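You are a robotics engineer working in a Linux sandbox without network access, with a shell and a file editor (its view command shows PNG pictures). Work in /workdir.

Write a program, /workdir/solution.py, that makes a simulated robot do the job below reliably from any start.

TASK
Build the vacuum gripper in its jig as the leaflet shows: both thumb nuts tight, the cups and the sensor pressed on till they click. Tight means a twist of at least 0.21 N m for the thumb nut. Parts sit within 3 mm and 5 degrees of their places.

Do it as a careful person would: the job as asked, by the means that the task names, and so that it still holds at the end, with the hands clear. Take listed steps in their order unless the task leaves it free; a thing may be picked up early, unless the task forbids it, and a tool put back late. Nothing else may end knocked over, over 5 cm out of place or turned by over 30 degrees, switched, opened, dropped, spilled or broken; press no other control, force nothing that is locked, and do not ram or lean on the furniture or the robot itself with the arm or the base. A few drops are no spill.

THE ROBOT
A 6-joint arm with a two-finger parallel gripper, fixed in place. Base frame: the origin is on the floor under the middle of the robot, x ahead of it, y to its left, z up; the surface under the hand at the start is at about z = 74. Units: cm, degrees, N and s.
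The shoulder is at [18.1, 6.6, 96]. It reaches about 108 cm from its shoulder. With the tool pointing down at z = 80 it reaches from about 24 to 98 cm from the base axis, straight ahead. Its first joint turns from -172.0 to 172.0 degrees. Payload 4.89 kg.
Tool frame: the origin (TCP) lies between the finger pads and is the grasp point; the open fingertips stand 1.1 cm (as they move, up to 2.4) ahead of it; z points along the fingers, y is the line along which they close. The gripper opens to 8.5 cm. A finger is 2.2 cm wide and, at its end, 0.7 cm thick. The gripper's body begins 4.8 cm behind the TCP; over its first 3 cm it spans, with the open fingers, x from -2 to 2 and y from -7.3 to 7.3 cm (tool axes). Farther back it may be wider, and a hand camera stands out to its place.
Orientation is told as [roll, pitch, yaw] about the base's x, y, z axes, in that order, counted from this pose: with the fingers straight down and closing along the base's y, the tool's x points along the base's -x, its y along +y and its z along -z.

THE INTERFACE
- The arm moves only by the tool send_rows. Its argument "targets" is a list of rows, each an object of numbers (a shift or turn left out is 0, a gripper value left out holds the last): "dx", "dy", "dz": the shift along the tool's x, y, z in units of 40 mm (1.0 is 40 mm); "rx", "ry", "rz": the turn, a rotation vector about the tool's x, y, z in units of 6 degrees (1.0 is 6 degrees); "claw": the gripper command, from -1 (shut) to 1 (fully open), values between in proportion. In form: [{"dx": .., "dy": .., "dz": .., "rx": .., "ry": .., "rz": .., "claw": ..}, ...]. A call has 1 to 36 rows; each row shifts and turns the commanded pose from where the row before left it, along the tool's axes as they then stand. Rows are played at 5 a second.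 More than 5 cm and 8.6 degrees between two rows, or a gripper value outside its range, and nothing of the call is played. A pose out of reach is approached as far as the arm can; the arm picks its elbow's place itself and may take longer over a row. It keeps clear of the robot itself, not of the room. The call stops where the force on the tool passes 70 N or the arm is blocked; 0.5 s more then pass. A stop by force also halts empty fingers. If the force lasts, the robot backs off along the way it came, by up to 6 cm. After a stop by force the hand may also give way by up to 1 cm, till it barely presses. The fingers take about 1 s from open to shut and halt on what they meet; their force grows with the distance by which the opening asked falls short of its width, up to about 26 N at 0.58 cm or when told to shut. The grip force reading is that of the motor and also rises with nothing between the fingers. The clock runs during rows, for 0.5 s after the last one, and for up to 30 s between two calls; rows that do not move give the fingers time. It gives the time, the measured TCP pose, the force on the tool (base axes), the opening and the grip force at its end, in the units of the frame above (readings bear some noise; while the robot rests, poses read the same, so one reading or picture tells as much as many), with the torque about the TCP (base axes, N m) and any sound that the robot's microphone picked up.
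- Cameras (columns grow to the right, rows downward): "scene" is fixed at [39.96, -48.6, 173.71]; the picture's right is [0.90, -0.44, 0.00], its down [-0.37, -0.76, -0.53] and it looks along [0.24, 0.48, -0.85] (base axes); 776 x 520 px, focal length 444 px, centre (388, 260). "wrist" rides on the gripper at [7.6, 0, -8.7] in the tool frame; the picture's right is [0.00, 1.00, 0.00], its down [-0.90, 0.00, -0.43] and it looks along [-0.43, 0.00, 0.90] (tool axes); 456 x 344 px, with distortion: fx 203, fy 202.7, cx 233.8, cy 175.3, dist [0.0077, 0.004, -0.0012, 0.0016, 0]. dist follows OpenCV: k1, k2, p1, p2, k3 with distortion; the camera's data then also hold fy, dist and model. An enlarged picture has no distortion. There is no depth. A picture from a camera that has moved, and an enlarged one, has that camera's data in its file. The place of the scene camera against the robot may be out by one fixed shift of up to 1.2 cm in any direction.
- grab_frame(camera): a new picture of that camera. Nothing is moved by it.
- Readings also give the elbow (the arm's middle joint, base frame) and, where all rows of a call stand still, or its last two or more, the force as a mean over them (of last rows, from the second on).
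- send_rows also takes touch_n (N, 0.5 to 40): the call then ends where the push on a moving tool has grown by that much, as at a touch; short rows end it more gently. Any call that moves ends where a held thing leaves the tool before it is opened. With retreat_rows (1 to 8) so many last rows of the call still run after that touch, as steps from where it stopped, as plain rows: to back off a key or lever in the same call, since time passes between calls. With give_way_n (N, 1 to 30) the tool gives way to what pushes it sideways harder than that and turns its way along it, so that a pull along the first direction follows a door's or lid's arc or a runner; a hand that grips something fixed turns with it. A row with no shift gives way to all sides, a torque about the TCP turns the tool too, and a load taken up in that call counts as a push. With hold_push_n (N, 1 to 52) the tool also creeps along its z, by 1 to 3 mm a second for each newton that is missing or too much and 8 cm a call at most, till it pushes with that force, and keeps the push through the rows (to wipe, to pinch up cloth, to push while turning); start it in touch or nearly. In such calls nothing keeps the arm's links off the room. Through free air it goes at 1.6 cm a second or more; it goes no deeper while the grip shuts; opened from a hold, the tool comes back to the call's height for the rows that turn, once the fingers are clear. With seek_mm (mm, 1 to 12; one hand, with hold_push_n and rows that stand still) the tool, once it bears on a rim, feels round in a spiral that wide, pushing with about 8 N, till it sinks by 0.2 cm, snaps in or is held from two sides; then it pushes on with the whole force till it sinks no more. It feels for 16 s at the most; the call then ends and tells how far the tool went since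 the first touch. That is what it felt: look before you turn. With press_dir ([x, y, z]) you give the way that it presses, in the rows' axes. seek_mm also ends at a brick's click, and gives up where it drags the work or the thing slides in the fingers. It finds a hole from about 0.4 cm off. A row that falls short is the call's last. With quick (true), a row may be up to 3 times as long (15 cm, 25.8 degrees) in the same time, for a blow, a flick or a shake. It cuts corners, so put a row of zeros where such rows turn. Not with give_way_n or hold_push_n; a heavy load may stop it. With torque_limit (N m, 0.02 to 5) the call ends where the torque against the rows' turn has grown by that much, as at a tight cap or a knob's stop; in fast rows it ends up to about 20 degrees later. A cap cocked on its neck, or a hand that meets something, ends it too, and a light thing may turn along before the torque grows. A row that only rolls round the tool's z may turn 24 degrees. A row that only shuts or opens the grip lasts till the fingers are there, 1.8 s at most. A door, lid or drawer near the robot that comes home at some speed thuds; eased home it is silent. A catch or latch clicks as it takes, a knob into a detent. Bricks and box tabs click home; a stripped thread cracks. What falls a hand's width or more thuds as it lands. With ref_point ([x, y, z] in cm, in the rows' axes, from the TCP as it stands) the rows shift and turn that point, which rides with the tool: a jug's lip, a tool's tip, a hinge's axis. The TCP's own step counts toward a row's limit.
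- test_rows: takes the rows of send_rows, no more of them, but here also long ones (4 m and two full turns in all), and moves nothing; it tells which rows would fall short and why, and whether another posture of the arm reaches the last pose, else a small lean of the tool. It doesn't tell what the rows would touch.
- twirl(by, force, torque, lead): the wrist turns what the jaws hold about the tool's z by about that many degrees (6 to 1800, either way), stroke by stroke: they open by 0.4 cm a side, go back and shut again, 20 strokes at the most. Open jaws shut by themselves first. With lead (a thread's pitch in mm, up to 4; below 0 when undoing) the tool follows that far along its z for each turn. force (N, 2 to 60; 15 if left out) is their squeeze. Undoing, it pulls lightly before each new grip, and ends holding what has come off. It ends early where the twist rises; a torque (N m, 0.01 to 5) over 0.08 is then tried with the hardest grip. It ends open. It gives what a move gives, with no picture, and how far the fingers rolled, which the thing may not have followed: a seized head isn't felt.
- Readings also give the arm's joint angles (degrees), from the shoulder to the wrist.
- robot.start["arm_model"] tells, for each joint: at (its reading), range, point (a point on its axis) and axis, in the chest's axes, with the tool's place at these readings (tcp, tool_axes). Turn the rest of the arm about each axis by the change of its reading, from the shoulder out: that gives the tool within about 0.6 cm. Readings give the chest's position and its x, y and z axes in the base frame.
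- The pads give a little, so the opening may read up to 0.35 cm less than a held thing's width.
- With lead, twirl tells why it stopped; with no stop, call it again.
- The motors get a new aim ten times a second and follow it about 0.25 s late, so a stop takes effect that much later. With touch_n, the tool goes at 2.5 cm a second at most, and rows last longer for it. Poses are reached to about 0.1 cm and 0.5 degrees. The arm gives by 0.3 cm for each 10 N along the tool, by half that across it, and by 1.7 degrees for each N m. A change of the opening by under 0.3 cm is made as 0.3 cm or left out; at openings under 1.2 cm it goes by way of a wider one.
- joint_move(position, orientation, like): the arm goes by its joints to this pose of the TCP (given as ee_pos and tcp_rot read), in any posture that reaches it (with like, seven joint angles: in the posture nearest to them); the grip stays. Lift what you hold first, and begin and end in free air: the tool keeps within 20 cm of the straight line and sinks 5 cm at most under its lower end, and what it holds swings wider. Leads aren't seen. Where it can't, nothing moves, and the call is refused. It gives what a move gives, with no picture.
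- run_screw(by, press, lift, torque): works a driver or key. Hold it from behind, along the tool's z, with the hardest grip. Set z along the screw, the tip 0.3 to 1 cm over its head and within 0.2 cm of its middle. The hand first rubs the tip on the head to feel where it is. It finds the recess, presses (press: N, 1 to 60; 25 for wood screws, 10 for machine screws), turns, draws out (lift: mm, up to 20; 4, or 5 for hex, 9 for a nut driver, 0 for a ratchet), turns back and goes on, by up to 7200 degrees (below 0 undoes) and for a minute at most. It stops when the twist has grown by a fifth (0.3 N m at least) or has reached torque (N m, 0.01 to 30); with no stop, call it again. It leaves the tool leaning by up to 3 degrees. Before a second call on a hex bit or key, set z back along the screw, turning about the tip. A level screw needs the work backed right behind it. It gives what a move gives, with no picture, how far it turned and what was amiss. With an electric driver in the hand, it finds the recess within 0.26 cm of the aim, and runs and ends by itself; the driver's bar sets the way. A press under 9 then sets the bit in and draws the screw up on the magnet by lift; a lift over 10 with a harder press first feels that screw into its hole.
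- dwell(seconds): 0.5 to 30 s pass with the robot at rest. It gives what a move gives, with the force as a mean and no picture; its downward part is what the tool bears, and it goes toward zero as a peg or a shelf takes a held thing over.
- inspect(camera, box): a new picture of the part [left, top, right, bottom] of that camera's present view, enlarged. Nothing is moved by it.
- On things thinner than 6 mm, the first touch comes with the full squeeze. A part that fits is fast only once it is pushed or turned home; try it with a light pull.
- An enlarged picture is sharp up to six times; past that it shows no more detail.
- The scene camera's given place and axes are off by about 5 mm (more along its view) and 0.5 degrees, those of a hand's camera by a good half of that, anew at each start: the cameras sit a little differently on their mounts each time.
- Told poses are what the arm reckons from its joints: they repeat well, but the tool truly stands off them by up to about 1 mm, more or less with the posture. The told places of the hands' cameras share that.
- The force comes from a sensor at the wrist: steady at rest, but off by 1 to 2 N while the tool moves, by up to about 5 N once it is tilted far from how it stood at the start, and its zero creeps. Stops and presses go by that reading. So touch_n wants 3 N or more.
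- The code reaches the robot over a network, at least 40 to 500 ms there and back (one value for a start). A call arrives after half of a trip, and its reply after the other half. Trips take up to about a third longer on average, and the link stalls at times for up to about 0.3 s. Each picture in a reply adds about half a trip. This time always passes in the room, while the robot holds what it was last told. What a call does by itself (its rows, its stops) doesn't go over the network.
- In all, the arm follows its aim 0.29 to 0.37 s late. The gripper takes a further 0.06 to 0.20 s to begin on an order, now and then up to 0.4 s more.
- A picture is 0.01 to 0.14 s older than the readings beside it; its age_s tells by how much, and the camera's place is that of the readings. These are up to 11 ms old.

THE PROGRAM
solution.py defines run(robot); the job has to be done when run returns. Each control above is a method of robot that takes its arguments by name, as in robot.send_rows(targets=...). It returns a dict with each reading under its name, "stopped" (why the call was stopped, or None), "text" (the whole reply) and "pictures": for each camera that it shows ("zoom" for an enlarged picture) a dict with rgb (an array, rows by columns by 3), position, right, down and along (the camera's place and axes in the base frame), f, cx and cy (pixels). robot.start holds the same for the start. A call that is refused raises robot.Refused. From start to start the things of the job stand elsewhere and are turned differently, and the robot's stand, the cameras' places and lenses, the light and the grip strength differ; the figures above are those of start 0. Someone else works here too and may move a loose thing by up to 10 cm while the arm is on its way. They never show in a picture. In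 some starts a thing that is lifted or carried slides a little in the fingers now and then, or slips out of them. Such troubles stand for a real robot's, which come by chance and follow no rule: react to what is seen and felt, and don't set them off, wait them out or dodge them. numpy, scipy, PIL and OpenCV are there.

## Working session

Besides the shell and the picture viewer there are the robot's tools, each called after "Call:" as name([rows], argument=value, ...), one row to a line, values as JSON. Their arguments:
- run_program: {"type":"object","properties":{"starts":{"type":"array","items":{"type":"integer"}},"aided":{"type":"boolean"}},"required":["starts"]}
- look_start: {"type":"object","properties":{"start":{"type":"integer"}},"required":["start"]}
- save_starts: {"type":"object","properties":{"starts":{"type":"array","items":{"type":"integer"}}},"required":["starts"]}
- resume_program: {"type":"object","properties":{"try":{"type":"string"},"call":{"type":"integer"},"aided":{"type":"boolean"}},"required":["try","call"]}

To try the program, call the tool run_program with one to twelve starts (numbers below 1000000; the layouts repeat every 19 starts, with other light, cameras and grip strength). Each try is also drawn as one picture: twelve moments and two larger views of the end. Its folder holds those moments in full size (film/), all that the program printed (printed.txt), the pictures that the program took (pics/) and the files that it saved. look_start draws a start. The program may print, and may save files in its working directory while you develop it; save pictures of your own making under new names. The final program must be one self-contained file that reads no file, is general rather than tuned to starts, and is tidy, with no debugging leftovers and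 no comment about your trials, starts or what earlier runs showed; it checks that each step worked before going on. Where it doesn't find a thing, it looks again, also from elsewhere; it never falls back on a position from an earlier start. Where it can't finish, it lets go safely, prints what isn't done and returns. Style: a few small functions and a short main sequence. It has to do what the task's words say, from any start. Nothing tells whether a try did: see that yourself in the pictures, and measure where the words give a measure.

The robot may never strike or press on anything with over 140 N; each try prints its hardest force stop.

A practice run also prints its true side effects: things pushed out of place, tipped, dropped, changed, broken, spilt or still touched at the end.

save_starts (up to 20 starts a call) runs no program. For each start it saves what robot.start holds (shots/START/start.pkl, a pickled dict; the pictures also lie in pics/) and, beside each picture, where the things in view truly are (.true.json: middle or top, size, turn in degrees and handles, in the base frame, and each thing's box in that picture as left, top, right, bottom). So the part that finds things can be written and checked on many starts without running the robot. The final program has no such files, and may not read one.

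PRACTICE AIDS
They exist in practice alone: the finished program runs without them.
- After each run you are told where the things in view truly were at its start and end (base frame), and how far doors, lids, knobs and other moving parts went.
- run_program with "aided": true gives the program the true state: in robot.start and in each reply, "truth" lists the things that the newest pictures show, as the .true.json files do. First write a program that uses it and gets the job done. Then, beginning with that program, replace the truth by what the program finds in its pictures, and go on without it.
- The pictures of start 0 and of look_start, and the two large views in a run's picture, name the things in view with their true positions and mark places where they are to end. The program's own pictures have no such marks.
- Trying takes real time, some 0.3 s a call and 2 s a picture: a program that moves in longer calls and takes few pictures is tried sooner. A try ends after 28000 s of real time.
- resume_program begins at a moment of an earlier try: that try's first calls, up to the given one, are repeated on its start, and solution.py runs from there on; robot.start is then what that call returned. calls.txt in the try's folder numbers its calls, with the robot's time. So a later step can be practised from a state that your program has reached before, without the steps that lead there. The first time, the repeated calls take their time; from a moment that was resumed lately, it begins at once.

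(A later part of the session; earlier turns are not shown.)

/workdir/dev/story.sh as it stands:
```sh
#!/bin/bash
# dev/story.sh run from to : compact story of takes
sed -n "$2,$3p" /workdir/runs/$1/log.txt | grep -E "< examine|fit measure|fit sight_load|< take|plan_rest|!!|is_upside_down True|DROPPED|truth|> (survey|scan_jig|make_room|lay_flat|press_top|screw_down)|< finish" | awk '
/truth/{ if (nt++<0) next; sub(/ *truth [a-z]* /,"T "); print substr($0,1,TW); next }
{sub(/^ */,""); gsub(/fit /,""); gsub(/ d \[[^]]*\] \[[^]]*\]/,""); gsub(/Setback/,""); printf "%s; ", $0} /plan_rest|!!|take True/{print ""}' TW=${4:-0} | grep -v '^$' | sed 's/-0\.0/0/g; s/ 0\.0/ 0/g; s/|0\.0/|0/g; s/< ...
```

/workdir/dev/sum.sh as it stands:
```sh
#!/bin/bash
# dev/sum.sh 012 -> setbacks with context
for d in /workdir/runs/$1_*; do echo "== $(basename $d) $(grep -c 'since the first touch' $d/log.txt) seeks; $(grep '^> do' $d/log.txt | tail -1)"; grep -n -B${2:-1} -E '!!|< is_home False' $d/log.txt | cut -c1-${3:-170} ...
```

Call:
run_program(starts=[95,96,97,98,99,100,101,102,103,104,105,106], aided=false)

```text
start 95: the program ran to its end; ended at 1340 s after 623 calls; force stops 0; side effects: none; picture: runs/028_start95/film.png
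truly, at the start (base frame, cm): arm flange middle [83.0, 53.1, 78.5], turned -57.0 degrees; flat gasket middle [67.8, 38.2, 75.2], turned -91.0 degrees; vacuum manifold middle [50.3, 39.9, 75.3], turned 9.0 degrees; gripper beam middle [82.1, 23.9, 74.6], turned -76.0 degrees; keeper strip middle [86.1, -20.0, 75.0], turned -96.0 degrees; ejector cartridge middle [55.8, -23.6, 75.6], turned -86.0 degrees; filter cartridge middle [78.6, -30.4, 75.6], turned 50.0 degrees; ejector cartridge middle [71.3, -43.1, 75.6], turned -24.0 degrees; cup stem middle [58.5, -17.6, 76.2], turned 134.0 degrees; cup stem middle [49.9, -3.8, 76.2], turned 125.0 degrees; cup stem middle [58.9, -2.5, 76.2], turned 120.0 degrees; cup stem middle [64.5, -16.4, 76.2], turned 166.0 degrees; thumb nut middle [61.1, 29.5, 74.7], turned 34.0 degrees; thumb nut middle [94.8, 30.2, 74.7], turned -153.0 degrees; suction cup middle [57.4, 6.9, 75.2], turned -80.0 degrees; suction cup middle [54.6, -9.7, 75.2], turned 81.0 degrees
truly, at the end (base frame, cm): arm flange middle [72.0, 2.0, 79.5], turned -90.0 degrees; flat gasket middle [72.0, 2.0, 77.6], turned -90.0 degrees; vacuum manifold middle [71.9, 1.9, 79.0], turned 90.0 degrees; gripper beam middle [71.9, 2.0, 80.9], turned -91.0 degrees; keeper strip middle [72.0, 1.9, 81.8], turned -91.0 degrees; cup stem middle [71.8, -10.0, 82.8], turned -136.0 degrees; cup stem middle [72.1, 10.2, 82.8], turned -131.0 degrees; cup stem middle [71.9, -6.2, 82.8], turned -150.0 degrees; cup stem middle [72.1, 14.0, 82.8], turned -176.0 degrees; thumb nut middle [72.0, -1.4, 82.8], turned 81.0 degrees; thumb nut middle [72.0, 5.4, 82.8], turned -71.0 degrees; suction cup middle [72.1, 10.2, 85.4], turned 9.0 degrees; suction cup middle [71.8, -10.0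, 85.4], turned 170.0 degrees; suction cup middle [72.1, 14.0, 85.4], turned 70.0 degrees; suction cup middle [71.9, -6.2, 85.4], turned -168.0 degrees; part sensor middle [72.0, 1.9, 83.2], turned -164.0 degrees
Trying again: the stem slipped.
Trying again: the stem slipped.
Trying again: the fingers missed the keeper.
Trying again: the nut slipped.
Trying again: the cup has slid in the fingers.
cups x [71.77 72.09] jig [71.92 71.99]
cups x [71.76 72.09] jig [71.89 71.98]
The gripper is built.

start 96: the program ran to its end; ended at 1262 s after 475 calls; force stops 0; side effects: none; picture: runs/028_start96/film.png
truly, at the start (base frame, cm): arm flange middle [49.3, -2.0, 78.5], turned 131.0 degrees; flat gasket middle [67.9, 37.9, 75.2], turned -89.0 degrees; vacuum manifold middle [64.3, 24.1, 75.3], turned -4.0 degrees; gripper beam middle [82.2, 21.3, 74.6], turned -93.0 degrees; keeper strip middle [83.0, -18.5, 75.3], turned -90.0 degrees; ejector cartridge middle [41.6, -10.1, 75.6], turned -5.0 degrees; filter cartridge middle [78.5, -17.1, 75.6], turned 96.0 degrees; ejector cartridge middle [68.3, -27.5, 75.9], turned -40.0 degrees; cup stem middle [54.0, -12.5, 76.2], turned 124.0 degrees; cup stem middle [75.9, -46.2, 76.2], turned -77.0 degrees; cup stem middle [60.7, 9.9, 76.2], turned -168.0 degrees; cup stem middle [56.2, -16.6, 76.2], turned -116.0 degrees; thumb nut middle [74.3, 28.5, 74.7], turned 155.0 degrees; thumb nut middle [73.4, 47.2, 74.7], turned -3.0 degrees; suction cup middle [51.0, -25.5, 75.2], turned 112.0 degrees; suction cup middle [63.3, -27.3, 75.2], turned -103.0 degrees
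truly, at the end (base frame, cm): arm flange middle [72.0, 2.0, 79.5], turned 90.0 degrees; flat gasket middle [72.0, 2.0, 77.6], turned -90.0 degrees; vacuum manifold middle [72.0, 1.9, 79.0], turned 90.0 degrees; gripper beam middle [72.0, 2.0, 80.9], turned -89.0 degrees; keeper strip middle [72.0, 1.9, 81.8], turned -89.0 degrees; cup stem middle [71.8, 10.2, 82.8], turned 51.0 degrees; cup stem middle [72.2, -6.2, 82.8], turned 14.0 degrees; cup stem middle [72.2, -10.0, 82.8], turned -78.0 degrees; cup stem middle [71.8, 14.0, 82.8], turned -26.0 degrees; thumb nut middle [72.0, -1.4, 82.8], turned -154.0 degrees; thumb nut middle [72.0, 5.4, 82.8], turned 48.0 degrees; suction cup middle [72.2, -10.0, 85.4], turned -157.0 degrees; suction cup middle [71.8, 10.2, 85.4], turned -12.0 degrees; suction cup middle [72.2, -6.2, 85.4], turned 18.0 degrees; suction cup middle [71.8, 14.0, 85.4], turned 36.0 degrees; part sensor middle [72.0, 1.9, 83.2], turned 17.0 degrees
cups x [72.3  71.76] jig [72.02 71.96]
cups x [72.24 71.74] jig [72.02 71.9 ]
cups x [72.18 71.72] jig [71.99 71.92]
The gripper is built.

start 97: the program ran to its end; ended at 1057 s after 472 calls; force stops 0; side effects: none; picture: runs/028_start97/film.png
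truly, at the start (base frame, cm): arm flange middle [53.0, -1.4, 78.5], turned 167.0 degrees; flat gasket middle [63.0, 18.5, 75.2], turned -90.0 degrees; vacuum manifold middle [67.6, 4.8, 75.3], turned -41.0 degrees; gripper beam middle [79.4, 8.9, 74.6], turned 92.0 degrees; keeper strip middle [80.0, -38.4, 75.3], turned -87.0 degrees; ejector cartridge middle [57.9, -34.8, 75.6], turned 23.0 degrees; filter cartridge middle [73.4, -27.0, 75.6], turned 135.0 degrees; ejector cartridge middle [46.7, -36.8, 75.6], turned -47.0 degrees; cup stem middle [46.5, -41.3, 76.2], turned -68.0 degrees; cup stem middle [59.3, -65.2, 76.2], turned -88.0 degrees; cup stem middle [82.5, -20.3, 76.2], turned -45.0 degrees; cup stem middle [45.6, -20.1, 76.2], turned 37.0 degrees; thumb nut middle [82.4, 29.3, 74.7], turned -57.0 degrees; thumb nut middle [67.9, 29.3, 74.7], turned 140.0 degrees; suction cup middle [74.4, -62.6, 75.2], turned 35.0 degrees; suction cup middle [57.5, -12.2, 75.2], turned -63.0 degrees
truly, at the end (base frame, cm): arm flange middle [67.0, -18.0, 79.5], turned 90.0 degrees; vacuum manifold middle [67.1, -18.0, 79.0], turned -90.0 degrees; gripper beam middle [67.1, -18.0, 80.9], turned 91.0 degrees; keeper strip middle [67.1, -18.0, 81.8], turned -90.0 degrees; cup stem middle [67.0, -9.8, 82.8], turned 45.0 degrees; thumb nut middle [67.0, -21.4, 82.8], turned -10.0 degrees; thumb nut middle [67.0, -14.6, 82.8], turned -178.0 degrees; suction cup middle [67.0, -5.9, 85.4], turned 125.0 degrees; suction cup middle [67.2, -30.0, 85.4], turned 27.0 degrees; suction cup middle [67.2, -26.2, 85.4], turned 135.0 degrees; suction cup middle [67.0, -9.8, 85.4], turned 87.0 degrees; part sensor middle [67.1, -18.0, 83.2], turned -37.0 degrees; leaflet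 middle [95.8, -18.0, 87.3], turned -88.0 degrees
cups x [67.21 67.05] jig [67.07 67.09]
The gripper is built.

start 98: the program ran to its end; ended at 1162 s after 449 calls; force stops 0; side effects: none; picture: runs/028_start98/film.png
truly, at the start (base frame, cm): arm flange middle [77.7, 42.8, 78.5], turned 19.0 degrees; flat gasket middle [68.0, 28.5, 75.2], turned -90.0 degrees; vacuum manifold middle [44.7, 11.3, 75.3], turned -110.0 degrees; gripper beam middle [91.9, 21.4, 74.6], turned -106.0 degrees; keeper strip middle [83.6, -28.2, 75.3], turned -81.0 degrees; ejector cartridge middle [52.9, -9.1, 75.6], turned -90.0 degrees; filter cartridge middle [61.8, -45.6, 75.6], turned 84.0 degrees; ejector cartridge middle [55.6, -35.1, 75.6], turned -120.0 degrees; cup stem middle [73.9, -55.6, 76.2], turned 96.0 degrees; cup stem middle [57.7, -47.5, 76.2], turned 133.0 degrees; cup stem middle [72.1, -41.6, 76.2], turned -80.0 degrees; cup stem middle [57.0, -30.0, 76.2], turned -18.0 degrees; thumb nut middle [62.4, 0.5, 74.7], turned -110.0 degrees; thumb nut middle [52.7, 1.7, 74.7], turned -126.0 degrees; suction cup middle [44.5, -33.7, 75.2], turned -70.0 degrees; suction cup middle [60.1, -17.9, 75.2], turned -24.0 degrees
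truly, at the end (base frame, cm): arm flange middle [72.0, -8.0, 79.5], turned 90.0 degrees; flat gasket middle [72.0, -8.1, 77.6], turned -91.0 degrees; vacuum manifold middle [72.0, -8.0, 79.0], turned -90.0 degrees; gripper beam middle [72.0, -8.1, 80.9], turned -91.0 degrees; keeper strip middle [72.0, -8.1, 81.8], turned -91.0 degrees; cup stem middle [72.1, 0.1, 82.8], turned -173.0 degrees; thumb nut middle [72.0, -4.6, 82.8], turned -67.0 degrees; thumb nut middle [72.0, -11.4, 82.8], turned -73.0 degrees; suction cup middle [72.1, 0.1, 85.4], turned 20.0 degrees; suction cup middle [72.0, -16.3, 85.4], turned 65.0 degrees; suction cup middle [72.2, 3.9, 85.4], turned 98.0 degrees; suction cup middle [71.9, -20.1, 85.4], turned -76.0 degrees; part sensor middle [72.0, -8.1, 83.2], turned -104.0 degrees; leaflet middle [98.8, -18.0, 87.3], turned -90.0 degrees
cups x [71.79 72.27] jig [71.89 72.16]
The gripper is built.

start 99: the program ran to its end; ended at 1053 s after 438 calls; force stops 0; side effects: none; picture: runs/028_start99/film.png
truly, at the start (base frame, cm): arm flange middle [63.8, 5.2, 78.5], turned 8.0 degrees; flat gasket middle [73.2, 48.3, 75.2], turned -93.0 degrees; vacuum manifold middle [51.5, 10.6, 75.3], turned -78.0 degrees; gripper beam middle [86.4, 37.5, 74.6], turned -175.0 degrees; keeper strip middle [89.8, -9.7, 75.3], turned -89.0 degrees; ejector cartridge middle [61.0, -26.7, 75.6], turned -106.0 degrees; filter cartridge middle [85.5, -1.5, 75.6], turned 70.0 degrees; ejector cartridge middle [85.5, 22.6, 75.6], turned -141.0 degrees; cup stem middle [91.7, 7.5, 76.2], turned -163.0 degrees; cup stem middle [67.1, -8.0, 76.2], turned 168.0 degrees; cup stem middle [58.0, -8.6, 76.2], turned -4.0 degrees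; cup stem middle [59.8, -20.8, 76.2], turned 105.0 degrees; thumb nut middle [82.6, 49.5, 74.7], turned -171.0 degrees; thumb nut middle [62.6, 39.2, 74.7], turned 34.0 degrees; suction cup middle [65.6, -24.8, 75.2], turned -71.0 degrees; suction cup middle [53.4, -0.4, 75.2], turned -2.0 degrees
truly, at the end (base frame, cm): arm flange middle [77.0, 12.0, 79.5], turned 90.0 degrees; flat gasket middle [77.0, 11.9, 77.6], turned -90.0 degrees; vacuum manifold middle [77.1, 12.0, 79.0], turned -90.0 degrees; gripper beam middle [77.0, 12.0, 80.9], turned -90.0 degrees; keeper strip middle [77.0, 12.0, 81.8], turned -90.0 degrees; cup stem middle [77.0, 24.0, 82.8], turned -92.0 degrees; cup stem middle [77.1, 0.0, 82.8], turned -101.0 degrees; cup stem middle [77.1, 3.8, 82.8], turned 87.0 degrees; cup stem middle [77.0, 20.2, 82.8], turned -164.0 degrees; thumb nut middle [77.0, 8.6, 82.8], turned -124.0 degrees; thumb nut middle [77.0, 15.4, 82.8], turned 74.0 degrees; suction cup middle [77.1, 3.8, 85.4], turned 20.0 degrees; suction cup middle [77.1, 0.0, 85.4], turned 89.0 degrees; suction cup middle [77.0, 20.2, 85.4], turned -70.0 degrees; suction cup middle [77.0, 24.0, 85.4], turned -127.0 degrees; part sensor middle [77.0, 12.0, 83.2], turned 149.0 degrees
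cups x [77.12 76.95] jig [77.05 76.96]
The gripper is built.

start 100: the program ran to its end; ended at 1204 s after 488 calls; force stops 0; side effects: none; picture: runs/028_start100/film.png
truly, at the start (base frame, cm): arm flange middle [83.9, 52.1, 78.5], turned 127.0 degrees; flat gasket middle [72.9, 48.1, 75.2], turned -85.0 degrees; vacuum manifold middle [89.2, 41.5, 75.3], turned 171.0 degrees; gripper beam middle [88.9, 20.6, 74.6], turned -83.0 degrees; keeper strip middle [88.0, -8.5, 75.3], turned -90.0 degrees; ejector cartridge middle [99.0, -14.1, 75.6], turned -32.0 degrees; filter cartridge middle [63.7, 14.7, 75.6], turned -76.0 degrees; ejector cartridge middle [70.5, -5.0, 75.6], turned -16.0 degrees; cup stem middle [76.9, -22.2, 76.2], turned -21.0 degrees; cup stem middle [92.9, -15.4, 76.2], turned 10.0 degrees; cup stem middle [77.1, -13.5, 76.2], turned -51.0 degrees; cup stem middle [53.2, -3.8, 76.2], turned 37.0 degrees; thumb nut middle [66.6, 20.8, 74.7], turned -161.0 degrees; thumb nut middle [58.8, 31.2, 74.7], turned -28.0 degrees; suction cup middle [64.1, 2.4, 75.2], turned 43.0 degrees; suction cup middle [50.5, -17.2, 75.2], turned 107.0 degrees
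truly, at the end (base frame, cm): arm flange middle [77.0, 12.0, 79.5], turned 90.0 degrees; flat gasket middle [77.0, 12.0, 77.6], turned -90.0 degrees; vacuum manifold middle [77.0, 11.9, 79.0], turned -90.0 degrees; gripper beam middle [77.0, 12.0, 80.9], turned -90.0 degrees; keeper strip middle [77.0, 12.0, 81.8], turned -91.0 degrees; cup stem middle [77.0, 20.2, 82.8], turned 87.0 degrees; cup stem middle [76.9, 3.8, 82.8], turned 100.0 degrees; cup stem middle [77.1, 24.0, 82.8], turned 38.0 degrees; cup stem middle [76.9, 0.0, 82.8], turned 126.0 degrees; thumb nut middle [77.0, 15.4, 82.8], turned -116.0 degrees; thumb nut middle [77.0, 8.6, 82.8], turned 28.0 degrees; suction cup middle [77.1, 24.0, 85.4], turned 133.0 degrees; suction cup middle [77.0, 20.2, 85.4], turned -165.0 degrees; suction cup middle [76.9, 0.0, 85.4], turned -180.0 degrees; suction cup middle [76.9, 3.8, 85.4], turned 144.0 degrees; part sensor middle [77.0, 12.0, 83.2], turned 111.0 degrees
Trying again: the ejector slipped.
cups x [76.84 76.98] jig [76.94 76.88]
The gripper is built.

start 101: the program ran to its end; ended at 1092 s after 452 calls; force stops 0; side effects: none; picture: runs/028_start101/film.png
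truly, at the start (base frame, cm): arm flange middle [72.8, 8.6, 78.5], turned -119.0 degrees; flat gasket middle [78.0, 33.5, 75.2], turned -90.0 degrees; vacuum manifold middle [68.6, 20.8, 75.3], turned 145.0 degrees; gripper beam middle [89.5, 18.3, 74.6], turned -78.0 degrees; keeper strip middle [94.9, -23.8, 75.3], turned -96.0 degrees; ejector cartridge middle [69.2, -12.0, 75.6], turned 103.0 degrees; filter cartridge middle [64.5, -24.7, 75.6], turned 31.0 degrees; ejector cartridge middle [59.8, -21.2, 75.6], turned 25.0 degrees; cup stem middle [75.9, -28.9, 76.2], turned 15.0 degrees; cup stem middle [71.1, -20.2, 76.2], turned 166.0 degrees; cup stem middle [62.3, -13.4, 76.2], turned 154.0 degrees; cup stem middle [79.3, -43.6, 76.2], turned -162.0 degrees; thumb nut middle [81.0, 46.9, 74.7], turned 79.0 degrees; thumb nut middle [79.1, 22.7, 74.7], turned -45.0 degrees; suction cup middle [64.9, -6.3, 75.2], turned -135.0 degrees; suction cup middle [64.3, -0.7, 75.2], turned -78.0 degrees
truly, at the end (base frame, cm): arm flange middle [82.0, -3.0, 79.5], turned -90.0 degrees; flat gasket middle [82.0, -3.1, 77.6], turned -90.0 degrees; vacuum manifold middle [82.0, -3.1, 79.0], turned 90.0 degrees; gripper beam middle [82.0, -3.1, 80.9], turned -90.0 degrees; keeper strip middle [82.0, -3.0, 81.8], turned -90.0 degrees; cup stem middle [82.0, 8.9, 82.8], turned 104.0 degrees; cup stem middle [82.1, -15.0, 82.8], turned -102.0 degrees; cup stem middle [82.0, 5.1, 82.8], turned -118.0 degrees; cup stem middle [82.0, -11.2, 82.8], turned -73.0 degrees; thumb nut middle [82.0, 0.4, 82.8], turned 123.0 degrees; thumb nut middle [82.0, -6.4, 82.8], turned 4.0 degrees; suction cup middle [82.0, -11.2, 85.4], turned 161.0 degrees; suction cup middle [82.0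, 5.1, 85.4], turned 12.0 degrees; suction cup middle [82.0, 8.9, 85.4], turned 30.0 degrees; suction cup middle [82.1, -15.1, 85.4], turned 69.0 degrees; part sensor middle [82.0, -3.0, 83.2], turned 63.0 degrees
cups x [82.04 82.03] jig [82.05 82.07]
The gripper is built.

start 102: the program ran to its end; ended at 1145 s after 493 calls; force stops 0; side effects: none; picture: runs/028_start102/film.png
truly, at the start (base frame, cm): arm flange middle [66.9, 18.9, 78.5], turned -103.0 degrees; flat gasket middle [68.0, 33.5, 75.2], turned -90.0 degrees; vacuum manifold middle [56.3, 6.1, 75.3], turned 168.0 degrees; gripper beam middle [88.1, 30.4, 74.6], turned 1.0 degrees; keeper strip middle [85.7, -25.2, 75.0], turned -94.0 degrees; ejector cartridge middle [69.7, -19.8, 74.8], turned 155.0 degrees; filter cartridge middle [64.9, -39.4, 75.6], turned 104.0 degrees; ejector cartridge middle [62.7, -31.6, 75.6], turned 85.0 degrees; cup stem middle [85.3, 11.3, 76.2], turned 40.0 degrees; cup stem middle [80.7, -11.8, 76.2], turned 0.0 degrees; cup stem middle [60.3, -4.2, 76.2], turned -14.0 degrees; cup stem middle [87.5, 5.3, 76.2], turned -136.0 degrees; thumb nut middle [85.0, 38.0, 74.7], turned -26.0 degrees; thumb nut middle [61.3, 40.9, 74.7], turned -136.0 degrees; suction cup middle [56.0, -17.9, 75.2], turned 168.0 degrees; suction cup middle [58.4, -8.0, 75.2], turned 180.0 degrees
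truly, at the end (base frame, cm): arm flange middle [72.0, -3.0, 79.5], turned -90.0 degrees; vacuum manifold middle [72.0, -3.0, 79.0], turned 90.0 degrees; gripper beam middle [72.0, -3.0, 80.9], turned 90.0 degrees; keeper strip middle [72.1, -3.0, 81.8], turned -90.0 degrees; cup stem middle [72.1, 5.2, 82.8], turned 129.0 degrees; cup stem middle [72.0, -15.0, 82.8], turned 89.0 degrees; cup stem middle [72.1, 9.1, 82.8], turned 34.0 degrees; cup stem middle [72.0, -11.2, 82.8], turned -46.0 degrees; thumb nut middle [72.0, -6.4, 82.8], turned 31.0 degrees; thumb nut middle [72.0, 0.4, 82.8], turned -87.0 degrees; suction cup middle [72.0, -11.2, 85.4], turned -102.0 degrees; suction cup middle [72.1, 9.1, 85.4], turned -90.0 degrees; suction cup middle [72.1, 5.2, 85.4], turned -91.0 degrees; suction cup middle [72.0, -15.0, 85.4], turned -153.0 degrees; part sensor middle [72.1, -3.0, 83.2], turned 82.0 degrees; leaflet middle [100.7, -3.7, 87.3], turned -90.0 degrees
cups x [71.97 72.08] jig [71.98 71.99]
The gripper is built.

start 103: the program ran to its end; ended at 1469 s after 551 calls; force stops 0; side effects: none; picture: runs/028_start103/film.png
truly, at the start (base frame, cm): arm flange middle [59.7, 17.5, 78.5], turned 34.0 degrees; flat gasket middle [67.6, 29.3, 75.2], turned -90.0 degrees; vacuum manifold middle [58.3, -11.1, 75.3], turned 95.0 degrees; gripper beam middle [85.4, 7.3, 74.6], turned 86.0 degrees; keeper strip middle [84.1, -28.6, 75.3], turned -93.0 degrees; ejector cartridge middle [49.7, -41.8, 75.6], turned -38.0 degrees; filter cartridge middle [57.7, -21.6, 75.6], turned -67.0 degrees; ejector cartridge middle [52.4, -15.1, 75.6], turned 21.0 degrees; cup stem middle [50.1, -3.5, 76.2], turned -71.0 degrees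; cup stem middle [84.4, -11.3, 76.2], turned 18.0 degrees; cup stem middle [49.3, -20.5, 76.2], turned -86.0 degrees; cup stem middle [55.2, -37.2, 76.2], turned 46.0 degrees; thumb nut middle [60.5, 8.6, 74.7], turned 94.0 degrees; thumb nut middle [94.3, 32.1, 74.7], turned 79.0 degrees; suction cup middle [73.4, -53.0, 75.2], turned -11.0 degrees; suction cup middle [72.1, -48.0, 75.2], turned 179.0 degrees
truly, at the end (base frame, cm): arm flange middle [72.0, -8.0, 79.5], turned 90.0 degrees; flat gasket middle [72.0, -8.0, 77.6], turned -90.0 degrees; vacuum manifold middle [72.0, -8.1, 79.0], turned 90.0 degrees; gripper beam middle [72.0, -8.1, 80.9], turned 91.0 degrees; keeper strip middle [72.0, -8.0, 81.8], turned -89.0 degrees; cup stem middle [72.1, -16.3, 82.8], turned 19.0 degrees; cup stem middle [71.8, 3.9, 82.8], turned 70.0 degrees; cup stem middle [71.9, 0.1, 82.8], turned 5.0 degrees; cup stem middle [72.2, -20.0, 82.8], turned 137.0 degrees; thumb nut middle [72.0, -11.4, 82.8], turned 144.0 degrees; thumb nut middle [72.0, -4.6, 82.8], turned 124.0 degrees; suction cup middle [72.2, -20.0, 85.4], turned -87.0 degrees; suction cup middle [72.1, -16.3, 85.4], turned -100.0 degrees; suction cup middle [71.9, 0.1, 85.4], turned -134.0 degrees; suction cup middle [71.8, 3.9, 85.4], turned 119.0 degrees; part sensor middle [72.0, -8.0, 83.2], turned -37.0 degrees
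Trying again: the ejector slipped.
cups x [72.02 71.77] jig [71.86 71.97]
cups x [72.03 71.8 ] jig [71.88 71.99]
cups x [72.04 71.8 ] jig [71.9 72. ]
The gripper is built.

start 104: the program ran to its end; ended at 1194 s after 493 calls; force stops 0; side effects: none; picture: runs/028_start104/film.png
truly, at the start (base frame, cm): arm flange middle [58.1, 2.6, 78.5], turned -39.0 degrees; flat gasket middle [68.1, 28.0, 75.2], turned -87.0 degrees; vacuum manifold middle [87.7, 34.1, 75.3], turned 145.0 degrees; gripper beam middle [79.0, 8.1, 74.6], turned -59.0 degrees; keeper strip middle [83.8, -28.7, 75.3], turned -91.0 degrees; ejector cartridge middle [61.2, -19.6, 75.6], turned -154.0 degrees; filter cartridge middle [62.4, -27.2, 75.6], turned -23.0 degrees; ejector cartridge middle [59.7, -42.2, 75.6], turned 57.0 degrees; cup stem middle [56.1, -28.3, 76.2], turned -112.0 degrees; cup stem middle [93.2, -38.8, 76.2], turned -111.0 degrees; cup stem middle [56.1, -12.1, 76.2], turned -46.0 degrees; cup stem middle [53.9, -18.7, 76.2], turned 109.0 degrees; thumb nut middle [62.8, 16.8, 74.7], turned 72.0 degrees; thumb nut middle [56.4, 22.8, 74.7], turned 141.0 degrees; suction cup middle [62.5, -10.2, 75.2], turned -44.0 degrees; suction cup middle [70.1, -53.8, 75.2], turned -45.0 degrees
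truly, at the end (base frame, cm): arm flange middle [72.0, -8.0, 79.5], turned -90.0 degrees; flat gasket middle [72.0, -8.0, 77.6], turned -90.0 degrees; vacuum manifold middle [72.0, -7.9, 79.0], turned 90.0 degrees; gripper beam middle [72.0, -8.0, 80.9], turned -90.0 degrees; keeper strip middle [72.0, -8.0, 81.8], turned -90.0 degrees; cup stem middle [72.1, -16.3, 82.8], turned -22.0 degrees; cup stem middle [72.0, 3.9, 82.8], turned 25.0 degrees; cup stem middle [72.2, -20.0, 82.8], turned 43.0 degrees; cup stem middle [72.0, 0.1, 82.8], turned -161.0 degrees; thumb nut middle [72.0, -4.6, 82.8], turned 113.0 degrees; thumb nut middle [72.0, -11.4, 82.8], turned -166.0 degrees; suction cup middle [72.1, -16.3, 85.4], turned 46.0 degrees; suction cup middle [72.0, 3.9, 85.4], turned 45.0 degrees; suction cup middle [72.0, 0.1, 85.4], turned -112.0 degrees; suction cup middle [72.2, -20.0, 85.4], turned -169.0 degrees; part sensor middle [72.0, -8.0, 83.2], turned 99.0 degrees
Trying again: the manifold slipped.
Trying again: the manifold slipped.
Trying again: the cup did not click.
cups x [72.12 71.95] jig [72.   72.04]
The gripper is built.

start 105: the program ran to its end; ended at 1156 s after 473 calls; force stops 0; side effects: none; picture: runs/028_start105/film.png
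truly, at the start (base frame, cm): arm flange middle [62.8, 31.8, 78.5], turned 67.0 degrees; flat gasket middle [73.0, 38.5, 75.2], turned -90.0 degrees; vacuum manifold middle [61.2, 17.5, 75.3], turned 131.0 degrees; gripper beam middle [88.3, 25.3, 74.6], turned -73.0 degrees; keeper strip middle [88.0, -20.6, 75.3], turned -91.0 degrees; ejector cartridge middle [75.8, -22.3, 75.6], turned -165.0 degrees; filter cartridge middle [56.4, -10.2, 75.6], turned -176.0 degrees; ejector cartridge middle [77.8, -15.7, 75.6], turned -142.0 degrees; cup stem middle [69.3, -15.0, 76.2], turned 154.0 degrees; cup stem middle [88.4, 0.9, 76.2], turned 70.0 degrees; cup stem middle [70.3, -7.6, 76.2], turned 36.0 degrees; cup stem middle [74.1, -40.8, 76.2], turned -176.0 degrees; thumb nut middle [86.7, 7.8, 74.7], turned 31.0 degrees; thumb nut middle [70.1, 48.5, 74.7], turned -84.0 degrees; suction cup middle [58.9, 5.8, 75.2], turned 177.0 degrees; suction cup middle [56.5, -20.0, 75.2], turned -142.0 degrees
truly, at the end (base frame, cm): arm flange middle [77.0, 2.0, 79.5], turned 90.0 degrees; flat gasket middle [77.0, 2.0, 77.6], turned -90.0 degrees; vacuum manifold middle [77.0, 1.9, 79.0], turned 90.0 degrees; gripper beam middle [77.0, 2.0, 80.9], turned -91.0 degrees; keeper strip middle [77.0, 2.0, 81.8], turned -91.0 degrees; cup stem middle [76.8, -10.0, 82.8], turned -117.0 degrees; cup stem middle [76.9, -6.2, 82.8], turned 160.0 degrees; cup stem middle [77.1, 10.2, 82.8], turned -86.0 degrees; thumb nut middle [77.0, 5.4, 82.8], turned 69.0 degrees; thumb nut middle [77.0, -1.4, 82.8], turned -31.0 degrees; suction cup middle [76.9, -6.2, 85.4], turned -93.0 degrees; suction cup middle [77.2, 14.0, 85.4], turned -54.0 degrees; suction cup middle [76.8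, -10.0, 85.4], turned 91.0 degrees; suction cup middle [77.1, 10.2, 85.4], turned 69.0 degrees; part sensor middle [77.0, 2.0, 83.2], turned -12.0 degrees; leaflet middle [106.0, -0.6, 87.3], turned -91.0 degrees
Trying again: the manifold is not where it was.
cups x [76.78 77.13] jig [77.05 76.83]
cups x [76.81 77.04] jig [77.05 76.85]
cups x [76.84 77.03] jig [77.04 76.83]
The gripper is built.

start 106: the program ran to its end; ended at 1223 s after 470 calls; force stops 0; side effects: none; picture: runs/028_start106/film.png
truly, at the start (base frame, cm): arm flange middle [77.4, 2.8, 78.5], turned -161.0 degrees; flat gasket middle [83.0, 43.5, 75.2], turned -90.0 degrees; vacuum manifold middle [72.1, 24.7, 75.3], turned -156.0 degrees; gripper beam middle [94.4, 34.2, 74.6], turned -70.0 degrees; keeper strip middle [98.0, -13.5, 75.3], turned -90.0 degrees; ejector cartridge middle [73.8, -26.9, 75.6], turned 121.0 degrees; filter cartridge middle [86.7, -33.2, 75.6], turned -50.0 degrees; ejector cartridge middle [65.2, -9.0, 75.6], turned 91.0 degrees; cup stem middle [72.5, -4.0, 76.2], turned 49.0 degrees; cup stem middle [62.0, -22.6, 76.2], turned -179.0 degrees; cup stem middle [88.2, -8.4, 76.2], turned -166.0 degrees; cup stem middle [71.0, -14.2, 76.2], turned 163.0 degrees; thumb nut middle [66.3, 4.3, 74.7], turned -82.0 degrees; thumb nut middle [70.3, 33.1, 74.7], turned 111.0 degrees; suction cup middle [59.1, -16.4, 75.2], turned 106.0 degrees; suction cup middle [63.7, 10.9, 75.2], turned -149.0 degrees
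truly, at the end (base frame, cm): arm flange middle [87.0, 7.0, 79.5], turned -90.0 degrees; flat gasket middle [87.0, 7.0, 77.6], turned -90.0 degrees; vacuum manifold middle [87.0, 6.9, 79.0], turned -90.0 degrees; gripper beam middle [87.0, 6.9, 80.9], turned 90.0 degrees; keeper strip middle [87.0, 6.9, 81.8], turned -90.0 degrees; cup stem middle [87.1, -1.3, 82.8], turned -89.0 degrees; cup stem middle [87.0, 18.9, 82.8], turned -174.0 degrees; cup stem middle [87.0, 15.1, 82.8], turned -106.0 degrees; thumb nut middle [87.0, 10.4, 82.8], turned -35.0 degrees; thumb nut middle [87.0, 3.6, 82.8], turned 162.0 degrees; suction cup middle [87.1, -1.3, 85.4], turned -163.0 degrees; suction cup middle [87.0, 18.9, 85.4], turned -58.0 degrees; suction cup middle [87.0, 15.1, 85.4], turned 152.0 degrees; suction cup middle [87.1, -5.1, 85.4], turned 93.0 degrees; part sensor middle [87.0, 6.9, 83.2], turned 20.0 degrees; leaflet middle [112.9, 3.7, 87.3], turned -92.0 degrees
cups x [87.14 86.87] jig [87.05 86.93]
The gripper is built.
```

```bash
cd /workdir; cp solution.py bak/clean_v4a.py; for s in 95 96 97 98 99 100 101 102 103 104 105 106; do echo "$s: $(grep '^> do' runs/028_start$s/log.txt | awk '{t=substr($4,2); if(NR>1) printf "%s:%d ", substr(k,1,3), t-p; else printf "init:%d ", t; p=t;k=$3}') | $(grep -o 'rolled: [0-9]*' runs/028_start$s/log.txt | cut -d' ' -f2 | tr '\n' ' ')"; done; dev/sum.sh 028 2 170 16 | grep -v "^--"
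```

```text
95: init:57 fla:65 gas:36 man:33 eje:35 fil:34 eje:31 bea:37 ste:29 ste:58 ste:30 ste:62 kee:82 nut:203 nut:277 cup:35 cup:31 cup:33 cup:118  | 1150 900 142 1 1150 900 142 0 
96: init:71 fla:57 gas:38 man:43 eje:35 fil:41 eje:39 bea:48 ste:39 ste:38 ste:34 ste:37 kee:40 nut:215 nut:220 cup:42 cup:38 cup:41 cup:46  | 1150 900 140 0 1150 900 127 26 
97: init:54 fla:46 gas:35 man:40 eje:26 fil:26 eje:25 bea:33 ste:28 ste:30 ste:26 ste:32 kee:35 nut:210 nut:206 cup:33 cup:31 cup:31 cup:51  | 1170 900 115 0 1170 900 138 0 
98: init:62 fla:47 gas:48 man:38 eje:35 fil:36 eje:32 bea:36 ste:37 ste:37 ste:41 ste:43 kee:42 nut:205 nut:211 cup:42 cup:42 cup:40 cup:41  | 1160 900 143 0 1160 900 142 0 
99: init:58 fla:48 gas:34 man:41 eje:27 fil:32 eje:30 bea:35 ste:26 ste:28 ste:29 ste:26 kee:37 nut:204 nut:203 cup:36 cup:35 cup:38 cup:43  | 1150 900 138 0 1140 900 138 0 
100: init:60 fla:68 gas:40 man:34 eje:70 fil:32 eje:64 bea:40 ste:33 ste:34 ste:38 ste:36 kee:36 nut:220 nut:208 cup:40 cup:37 cup:38 cup:34  | 1140 900 141 0 1140 900 141 0 
101: init:61 fla:48 gas:35 man:34 eje:30 fil:30 eje:28 bea:35 ste:29 ste:33 ste:30 ste:36 kee:30 nut:207 nut:208 cup:33 cup:35 cup:54 cup:56  | 1160 900 141 0 1150 900 141 1 
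102: init:61 fla:45 gas:43 man:33 eje:28 fil:31 eje:101 bea:35 ste:29 ste:29 ste:28 ste:36 kee:71 nut:200 nut:202 cup:36 cup:33 cup:32 cup:33  | 1160 900 140 0 1150 900 141 0 
103: init:68 fla:49 gas:46 man:46 eje:33 fil:33 eje:69 bea:34 ste:34 ste:36 ste:32 ste:34 kee:70 nut:213 nut:231 cup:42 cup:61 cup:104 cup:141  | 1160 900 142 0 1160 900 117 0 
104: init:57 fla:43 gas:33 man:103 eje:29 fil:31 eje:32 bea:38 ste:29 ste:30 ste:29 ste:50 kee:36 nut:206 nut:200 cup:78 cup:36 cup:33 cup:36  | 1160 900 140 0 1160 900 140 0 
105: init:58 fla:50 gas:36 man:65 eje:31 fil:29 eje:34 bea:55 ste:35 ste:30 ste:34 ste:35 kee:29 nut:207 nut:206 cup:37 cup:34 cup:33 cup:34  | 1150 900 138 0 1150 900 138 0 
106: init:71 fla:55 gas:39 man:36 eje:34 fil:57 eje:34 bea:65 ste:32 ste:36 ste:34 ste:37 kee:68 nut:210 nut:209 cup:37 cup:42 cup:40 cup:39  | 1150 900 141 0 1140 900 141 0 
== 028_start100 2 seeks; > do  sensor@0 t1162 r1891
233- > line_up  ejector@-1.7 t218 r375
234-  . 112 (66.08 -7.13 80.30|0.3 -0.0 -89.7) F[0.2 0.1 0. ] w0.00 t219.8 ['stopped in row 7: the held thing left the tool']
235: !! line_up Setback('the ejector slipped')
== 028_start101 1 seeks; > do  sensor@0 t1052 r1750
== 028_start102 1 seeks; > do  sensor@0 t1106 r1802
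== 028_start103 3 seeks; > do  sensor@0 t1376 r2201
324- > line_up  ejector@1.7 t291 r579
325-  . 147 (54.74 -25.85 82.49|-0.4 0.2 40.1) F[ 0.5 -0.8 -0.2] w0.00 t293.3 ['stopped in row 8: the held thing left the tool']
326: !! line_up Setback('the ejector slipped')
== 028_start104 3 seeks; > do  sensor@0 t1129 r1936
169- > line_up  manifold@0 t150 r267
170-  . 77 (87.55 32.13 83.12|-0.2 -0.2 -38.4) F[-0.1  0.1 -0.4] w0.43 t151.5 ['stopped in row 4: the held thing left the tool']
171: !! line_up Setback('the manifold slipped')
207-  fit sight_load manifold 0.76 d [ 0.06 -0.    0.05] [-0.1  0.   0.1] (87.40 34.08 74.00|0.1 0.8 142.4) d062
208-  . 95 (87.49 34.06 79.06|-0.1 0.1 -37.5) F[-0.5  0.5  0.1] w2.40 t184.3 ['stopped in row 2: the held thing left the tool']
209: !! take Setback('the manifold slipped')
809-  < height -0.21
810-  . 389 (72.21 -19.88 87.37|-0.2 0.4 90.3) F[ 0.9 -0.1  0.6] w3.76 t997.1 
811: !! press_home Setback('the cup did not click')
== 028_start105 2 seeks; > do  sensor@0 t1072 r1857
164-  . 74 (61.15 17.39 80.19|0.1 -0.2 -48.4) F[0.2 1.  0.5] w5.97 t149.5 
165-  fit measure manifold 0.45 d [-0.   -0.   -0.01] [ 0. -0. -0.] (61.14 17.48 74.02|0.0 -0.0 131.5) d050
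166: !! take Setback('the manifold is not where it was')
== 028_start106 1 seeks; > do  sensor@0 t1175 r1801
== 028_start95 1 seeks; > do  sensor@0 t1286 r2040
451- > line_up  stem@-8.2 t369 r712
452-  . 217 (53.95 -4.73 83.97|0.1 0.2 32.8) F[-0.5  1.1  0.6] w0.00 t371.2 ['stopped in row 8: the held thing left the tool']
453: !! line_up Setback('the stem slipped')
574-  . 277 (60.86 -17.04 79.88|-0.1 -0.3 -90.2) F[-0.5  0.5  0.3] w1.12 t460.1 
575-  . 278 (60.99 13.94 83.99|-0.3 -0.1 -90.2) F[-0.4 -0.1  0. ] w0.00 t463.3 ['stopped in row 13: the held thing left the tool']
576: !! line_up Setback('the stem slipped')
657-  . 318 (86.93 -17.67 76.87|-11.7 -0.1 83.4) F[-3.   1.3  4.5] w0.00 t535.9 
658-  . 319 (86.93 -17.67 76.87|-11.7 -0.1 83.4) F[-0.6  1.3 -0.1] w4.09 t537.9 
659: !! take Setback('the fingers missed the keeper')
789-  < plan_rest (58.59 30.22 76.69|179.9 12.3 144.9)
790-  . 386 (80.25 30.19 82.91|0.3 -12.4 -35.0) F[-0.7  0.8  0.1] w0.00 t808.0 ['stopped in row 8: the held thing left the tool']
791: !! put_down Setback('the nut slipped')
== 028_start96 1 seeks; > do  sensor@0 t1162 r1864
== 028_start97 2 seeks; > do  sensor@0 t998 r1693
== 028_start98 2 seeks; > do  sensor@0 t1115 r1734
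== 028_start99 2 seeks; > do  sensor@0 t1010 r1779
```

```bash
cd /workdir && sed -n 785,830p runs/028_start104/log.txt | cut -c1-230; echo ......; n=$(grep -n '> do *cup@-8.2' runs/028_start103/log.txt | cut -d: -f1); dev/story.sh 028_start103 $n 2000; echo; sed -n 640,670p runs/028_start95/log.txt | cut -c1-200
```

```text
  . 372 (54.76 -48.19 80.59|-0.4 0.0 0.3) F[0.6 0.2 0.7] w3.92 t953.4 
  fit measure cup 0.88 d [-0.02 -0.01 -0.  ] [ 0. -0. -0.] (54.73 -48.20 74.02|0.0 -0.0 -0.0) d166
  < plan_grasp G(54.73 -48.20 77.34|-0.0 -0.0 0.0) o4.0 True s1.20
  . 374 (54.76 -48.17 80.50|0.4 -0.0 -0.2) F[ 0.8 -0.1  1. ] w3.92 t955.2 
  . 375 (54.67 -48.23 77.35|-0.4 0.1 -0.2) F[0.4 0.4 0.8] w3.92 t957.3 
  . 376 (54.68 -48.22 77.35|-0.4 0.1 0.3) F[0.2 0.3 0.7] w2.52 t959.0 
  fit sight_load cup 0.86 d [ 0.03 -0.01  0.01] [-0. -0. -0.] (54.70 -48.25 74.01|-0.4 -0.0 0.0) d167
  . 378 (54.67 -48.25 79.31|-0.4 0.1 0.3) F[0.6 0.1 0. ] w2.52 t960.6 
 < take True
 > line_up  cup@-12 t961 r1658
  . 379 (61.22 -20.03 79.50|0.0 -0.0 89.9) F[0.5 0.  0.8] w2.52 t965.2 
  . 380 (72.08 -20.04 90.32|0.1 -0.1 89.9) F[ 0.2 -0.1 -0.2] w2.52 t967.9 
  fit sight_load cup 0.84 d [-0.01 -0.    0.02] [-0.  -0.1 -0. ] (72.08 -19.99 86.96|0.1 -0.3 89.9) d168
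  fit sight_stack stack 0.57 d [0.   0.03 0.  ] [-0.  0.  0.] (72.05 -7.93 74.02|-0.0 -0.0 90.2) d169
  . 382 (72.08 -19.93 88.69|-0.3 0.3 90.3) F[ 0.6 -0.2  0.8] w2.59 t971.0 
 > press_home  cup@-12 t971 r1672
  < height 1.10
  . 383 (72.12 -19.93 88.30|-0.3 0.3 90.3) F[ 0.4 -0.1  1.4] w2.59 t972.8 ['stopped in row 4: TOUCH']
  < height 0.71
  . 384 (72.29 -19.90 88.26|-0.2 0.4 89.8) F[-0.9 -0.5  8.6] w2.59 t990.2 ['the tool went since the first touch: [0.14, 0.07, 0.0]']
  . 385 (72.27 -19.82 88.28|-0.2 0.6 90.3) F[-0.1 -1.4  3.2] w2.59 t991.2 
  . 386 (72.26 -19.89 87.34|-0.3 0.5 90.3) F[-3.   1.  23.6] w2.59 t993.7 
  . 387 (72.24 -19.85 87.36|-0.2 0.6 90.2) F[-0.2 -1.9  6. ] w2.59 t994.7 
  fit sight_load cup 0.56 d [ 0.01 -0.   -0.01] [0.  0.2 0. ] (72.26 -19.85 84.01|-0.2 0.6 90.2) d170
  < height -0.21
  . 389 (72.21 -19.88 87.37|-0.2 0.4 90.3) F[ 0.9 -0.1  0.6] w3.76 t997.1 
 !! press_home Setback('the cup did not click')
 > recover  t997 r1747
  . 390 (72.21 -19.88 87.37|-0.2 0.4 90.3) F[ 0.5 -0.1  0.8] w4.96 t998.3 
  . 391 (72.27 -19.82 92.19|-0.2 0.4 90.3) F[0.6 0.  0.3] w4.96 t1000.2 
  . 392 (72.23 -19.76 93.19|-0.2 0.4 90.3) F[ 0.6  0.  -0.2] w4.96 t1001.2 
  . 393 (74.72 -19.93 94.86|0.0 0.0 -0.1) F[ 0.7  0.  -0.2] w8.52 t1004.5 
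  update d171 + sensor(68.73 -21.50 74.92|0.0 -0.0 0.0) m1.92 cup(71.92 -20.11 84.82|-0.0 -0.0 -0.0) m1.62 - 
 > finish_in_place  cup@-12 t1004 r1754
  > seen_at_seat  cup@-12 t1004 r1754
   . 395 (72.04 -19.10 94.02|0.0 -0.0 -89.6) F[ 1.1 -0.2  0.2] w8.52 t1009.2 
   fit sight_stack stack 0.76 d [ 0.01 -0.11  0.  ] [0. 0. 0.] (72.06 -8.04 74.02|-0.0 -0.0 90.2) d172
   fit seen_at_seat cup 0.81 d [0.03 0.02 0.05] [ 0. -0.  0.] (72.14 -20.02 84.28|-0.0 -0.0 90.2) d173
   < shows_paint 1.00
   . 397 (72.10 -20.86 93.99|0.3 -0.1 89.9) F[0.9 0.  0.6] w8.52 t1015.3 
   fit sight_stack stack 0.73 d [-0.04 -0.06 -0.  ] [0.  0.  0.2] (72.02 -8.10 74.02|-0.0 -0.0 90.4) d174
   fit seen_at_seat cup 0.82 d [ 0.05  0.01 -0.08] [-0. -0.  0.] (72.15 -20.09 84.14|-0.0 0.0 90.4) d175
   < shows_paint 1.00
   < shows_paint 1.00
  < seen_at_seat cup(72.15 -20.09 84.14|-0.0 0.0 90.4) m0.00
  > press_top  cup(72.15 -20.09 84.14|-0.0 0.0 90.4) m0.00 t1015 r1764
......
E cup(72.15 -47.95 74.02|0 0 0) m2.10 ; M 0.87 (72.17 -47.95 74.03|0 0 0) d178; L 0.90 (72.18 -47.93 74.02|0.3 0.1 0) d179; True; 
L 0.80 (72.09 -16.25 87.08|-0.2 0.2 90.4) d180; E cup(90.97 -43.77 74.02|0 0 0) m2.02 ; M 0.80 (90.99 -43.82 74.02|0 0 0) d185; L 0.87 (91.02 -43.77 73.98|0.5 0.2 0) d186; False; R (58.34 -43.92 77.38|-179.9 12.1 -179.8); 
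E cup(58.94 -43.97 74.02|0 0 0) m2.02 ; M 0.89 (58.94 -43.98 74.02|0 0 0) d188; L 0.89 (58.98 -43.99 74.02|0.2 0.1 0) d189; True; 
L 0.78 (71.89 0.29 86.99|0.1 0.2 90.7) d190; E cup(71.14 -23.32 74.02|0 0 0) m1.98 ; M 0.80 (71.13 -23.25 74.03|0 0 0) d195; L 0.67 (71.13 -23.24 74.03|-0.2 -0.2 0) d196; False; R (58.95 -24.76 77.31|179.8 20.5 -90.4); 
E cup(58.99 -24.00 74.02|0 0 0) m2.05 ; M 0.90 (58.97 -24.01 74.01|0 0 0) d198; L 0.90 (59.03 -23.98 74.01|0 0 0) d199; True; 
L 0.80 (71.81 4.09 86.91|0.1 -0.2 90.7) d200; E sensor(63.16 -36.56 74.02|0 0 0) m1.84 ; M 0.75 (63.22 -36.57 74.02|0 0 0) d205; L 0.76 (63.23 -36.61 74.03|-0.3 0 0) d206; True; 
L 0.70 (72.03 -7.89 84.10|0.2 0.2 91.1) d207; 

  . 309 (86.69 -20.14 77.12|0.0 0.1 83.3) F[-0.9  1.2  0.5] w0.00 t519.1 
  . 310 (86.68 -20.16 80.34|-0.1 0.1 83.3) F[-0.8  0.6  0.1] w0.00 t520.7 
 < lay_flat True
 > examine  keeper(85.95 -20.10 74.66|34.7 -0.1 83.5) m1.82 0 t521 r884
  . 311 (85.51 -20.07 96.95|-0.3 0.0 0.5) F[-1.   0.4  0.2] w0.00 t523.8 
  fit examine keeper 0.42 d [ 0.06 -0.01  0.02] [ 0.2 -0.8 -0.1] (86.01 -20.10 74.68|34.0 -0.3 83.5) d135
  update d136 + keeper(87.04 -20.19 73.96|-0.0 0.0 83.3) m1.78 - 
 < examine keeper(87.04 -20.19 73.96|-0.0 0.0 83.3) m1.78 
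 < plan_grasp G(87.04 -20.19 76.49|0.0 -0.0 83.3) o4.1 True s0.35
 > take  keeper(87.04 -20.19 73.96|-0.0 0.0 83.3) m1.78  t524 r889
  < plan_grasp G(87.04 -20.19 76.49|0.0 -0.0 83.3) o4.1 True s0.35
  . 313 (87.01 -20.13 79.72|0.2 -0.5 83.1) F[-0.9  1.2  1. ] w4.09 t528.0 
  fit measure keeper 0.96 d [-0.   -0.03 -0.08] [-12.   -0.2   0.1] (87.12 -20.20 73.89|-12.0 -0.2 83.4) d137
  < plan_grasp G(86.97 -17.67 76.88|-12.0 -0.2 83.4) o4.1 False s-0.88
  . 315 (86.34 -17.64 80.01|-12.2 0.2 83.4) F[-0.7  0.6  0.1] w4.12 t530.7 
  . 316 (86.99 -17.65 76.87|-11.7 -0.1 83.4) F[-0.2  0.7  0. ] w4.12 t532.8 
  . 317 (87.00 -17.65 76.69|-11.7 -0.1 83.5) F[-0.1  1.2  0.3] w4.09 t534.1 ['stopped in row 3: TOUCH']
  . 318 (86.93 -17.67 76.87|-11.7 -0.1 83.4) F[-3.   1.3  4.5] w0.00 t535.9 
  . 319 (86.93 -17.67 76.87|-11.7 -0.1 83.4) F[-0.6  1.3 -0.1] w4.09 t537.9 
 !! take Setback('the fingers missed the keeper')
 > recover  t538 r905
  . 320 (86.93 -17.67 76.87|-11.7 -0.1 83.4) F[-0.6  1.5  0.3] w5.29 t539.2 
  . 321 (86.95 -17.67 81.66|-11.7 -0.1 83.4) F[-0.2  1.4 -0.1] w5.29 t541.1 
  . 322 (86.87 -17.74 89.97|-11.7 -0.1 83.4) F[-0.4  1.5 -0.2] w5.29 t543.0 
  . 323 (89.36 -17.63 94.92|0.2 -0.2 -0.1) F[-0.6  0.4  0.5] w8.48 t546.2 
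  update d138 + keeper(88.53 -20.42 73.97|-0.0 -0.0 82.2) m1.79 - 
 > finish_in_place  keeper@0 t546 r912
  > seen_at_seat  keeper@0 t546 r912
   . 325 (71.95 1.93 89.66|0.2 -0.0 -90.1) F[-0.4  0.8  0. ] w8.48 t550.2 
   fit sight_stack stack 0.57 d [-0.07  0.03  0.  ] [-0.  -0.  -0.2] (71.90 1.95 73.97|-0.0 -0.0 89.6) d139
   fit seen_at_seat keeper 0.67 d [-0.08 -0.14  3.4 ] [-0.2  0.   0. ] (71.82 1.81 84.87|0.0 0.2 89.6) d140
```

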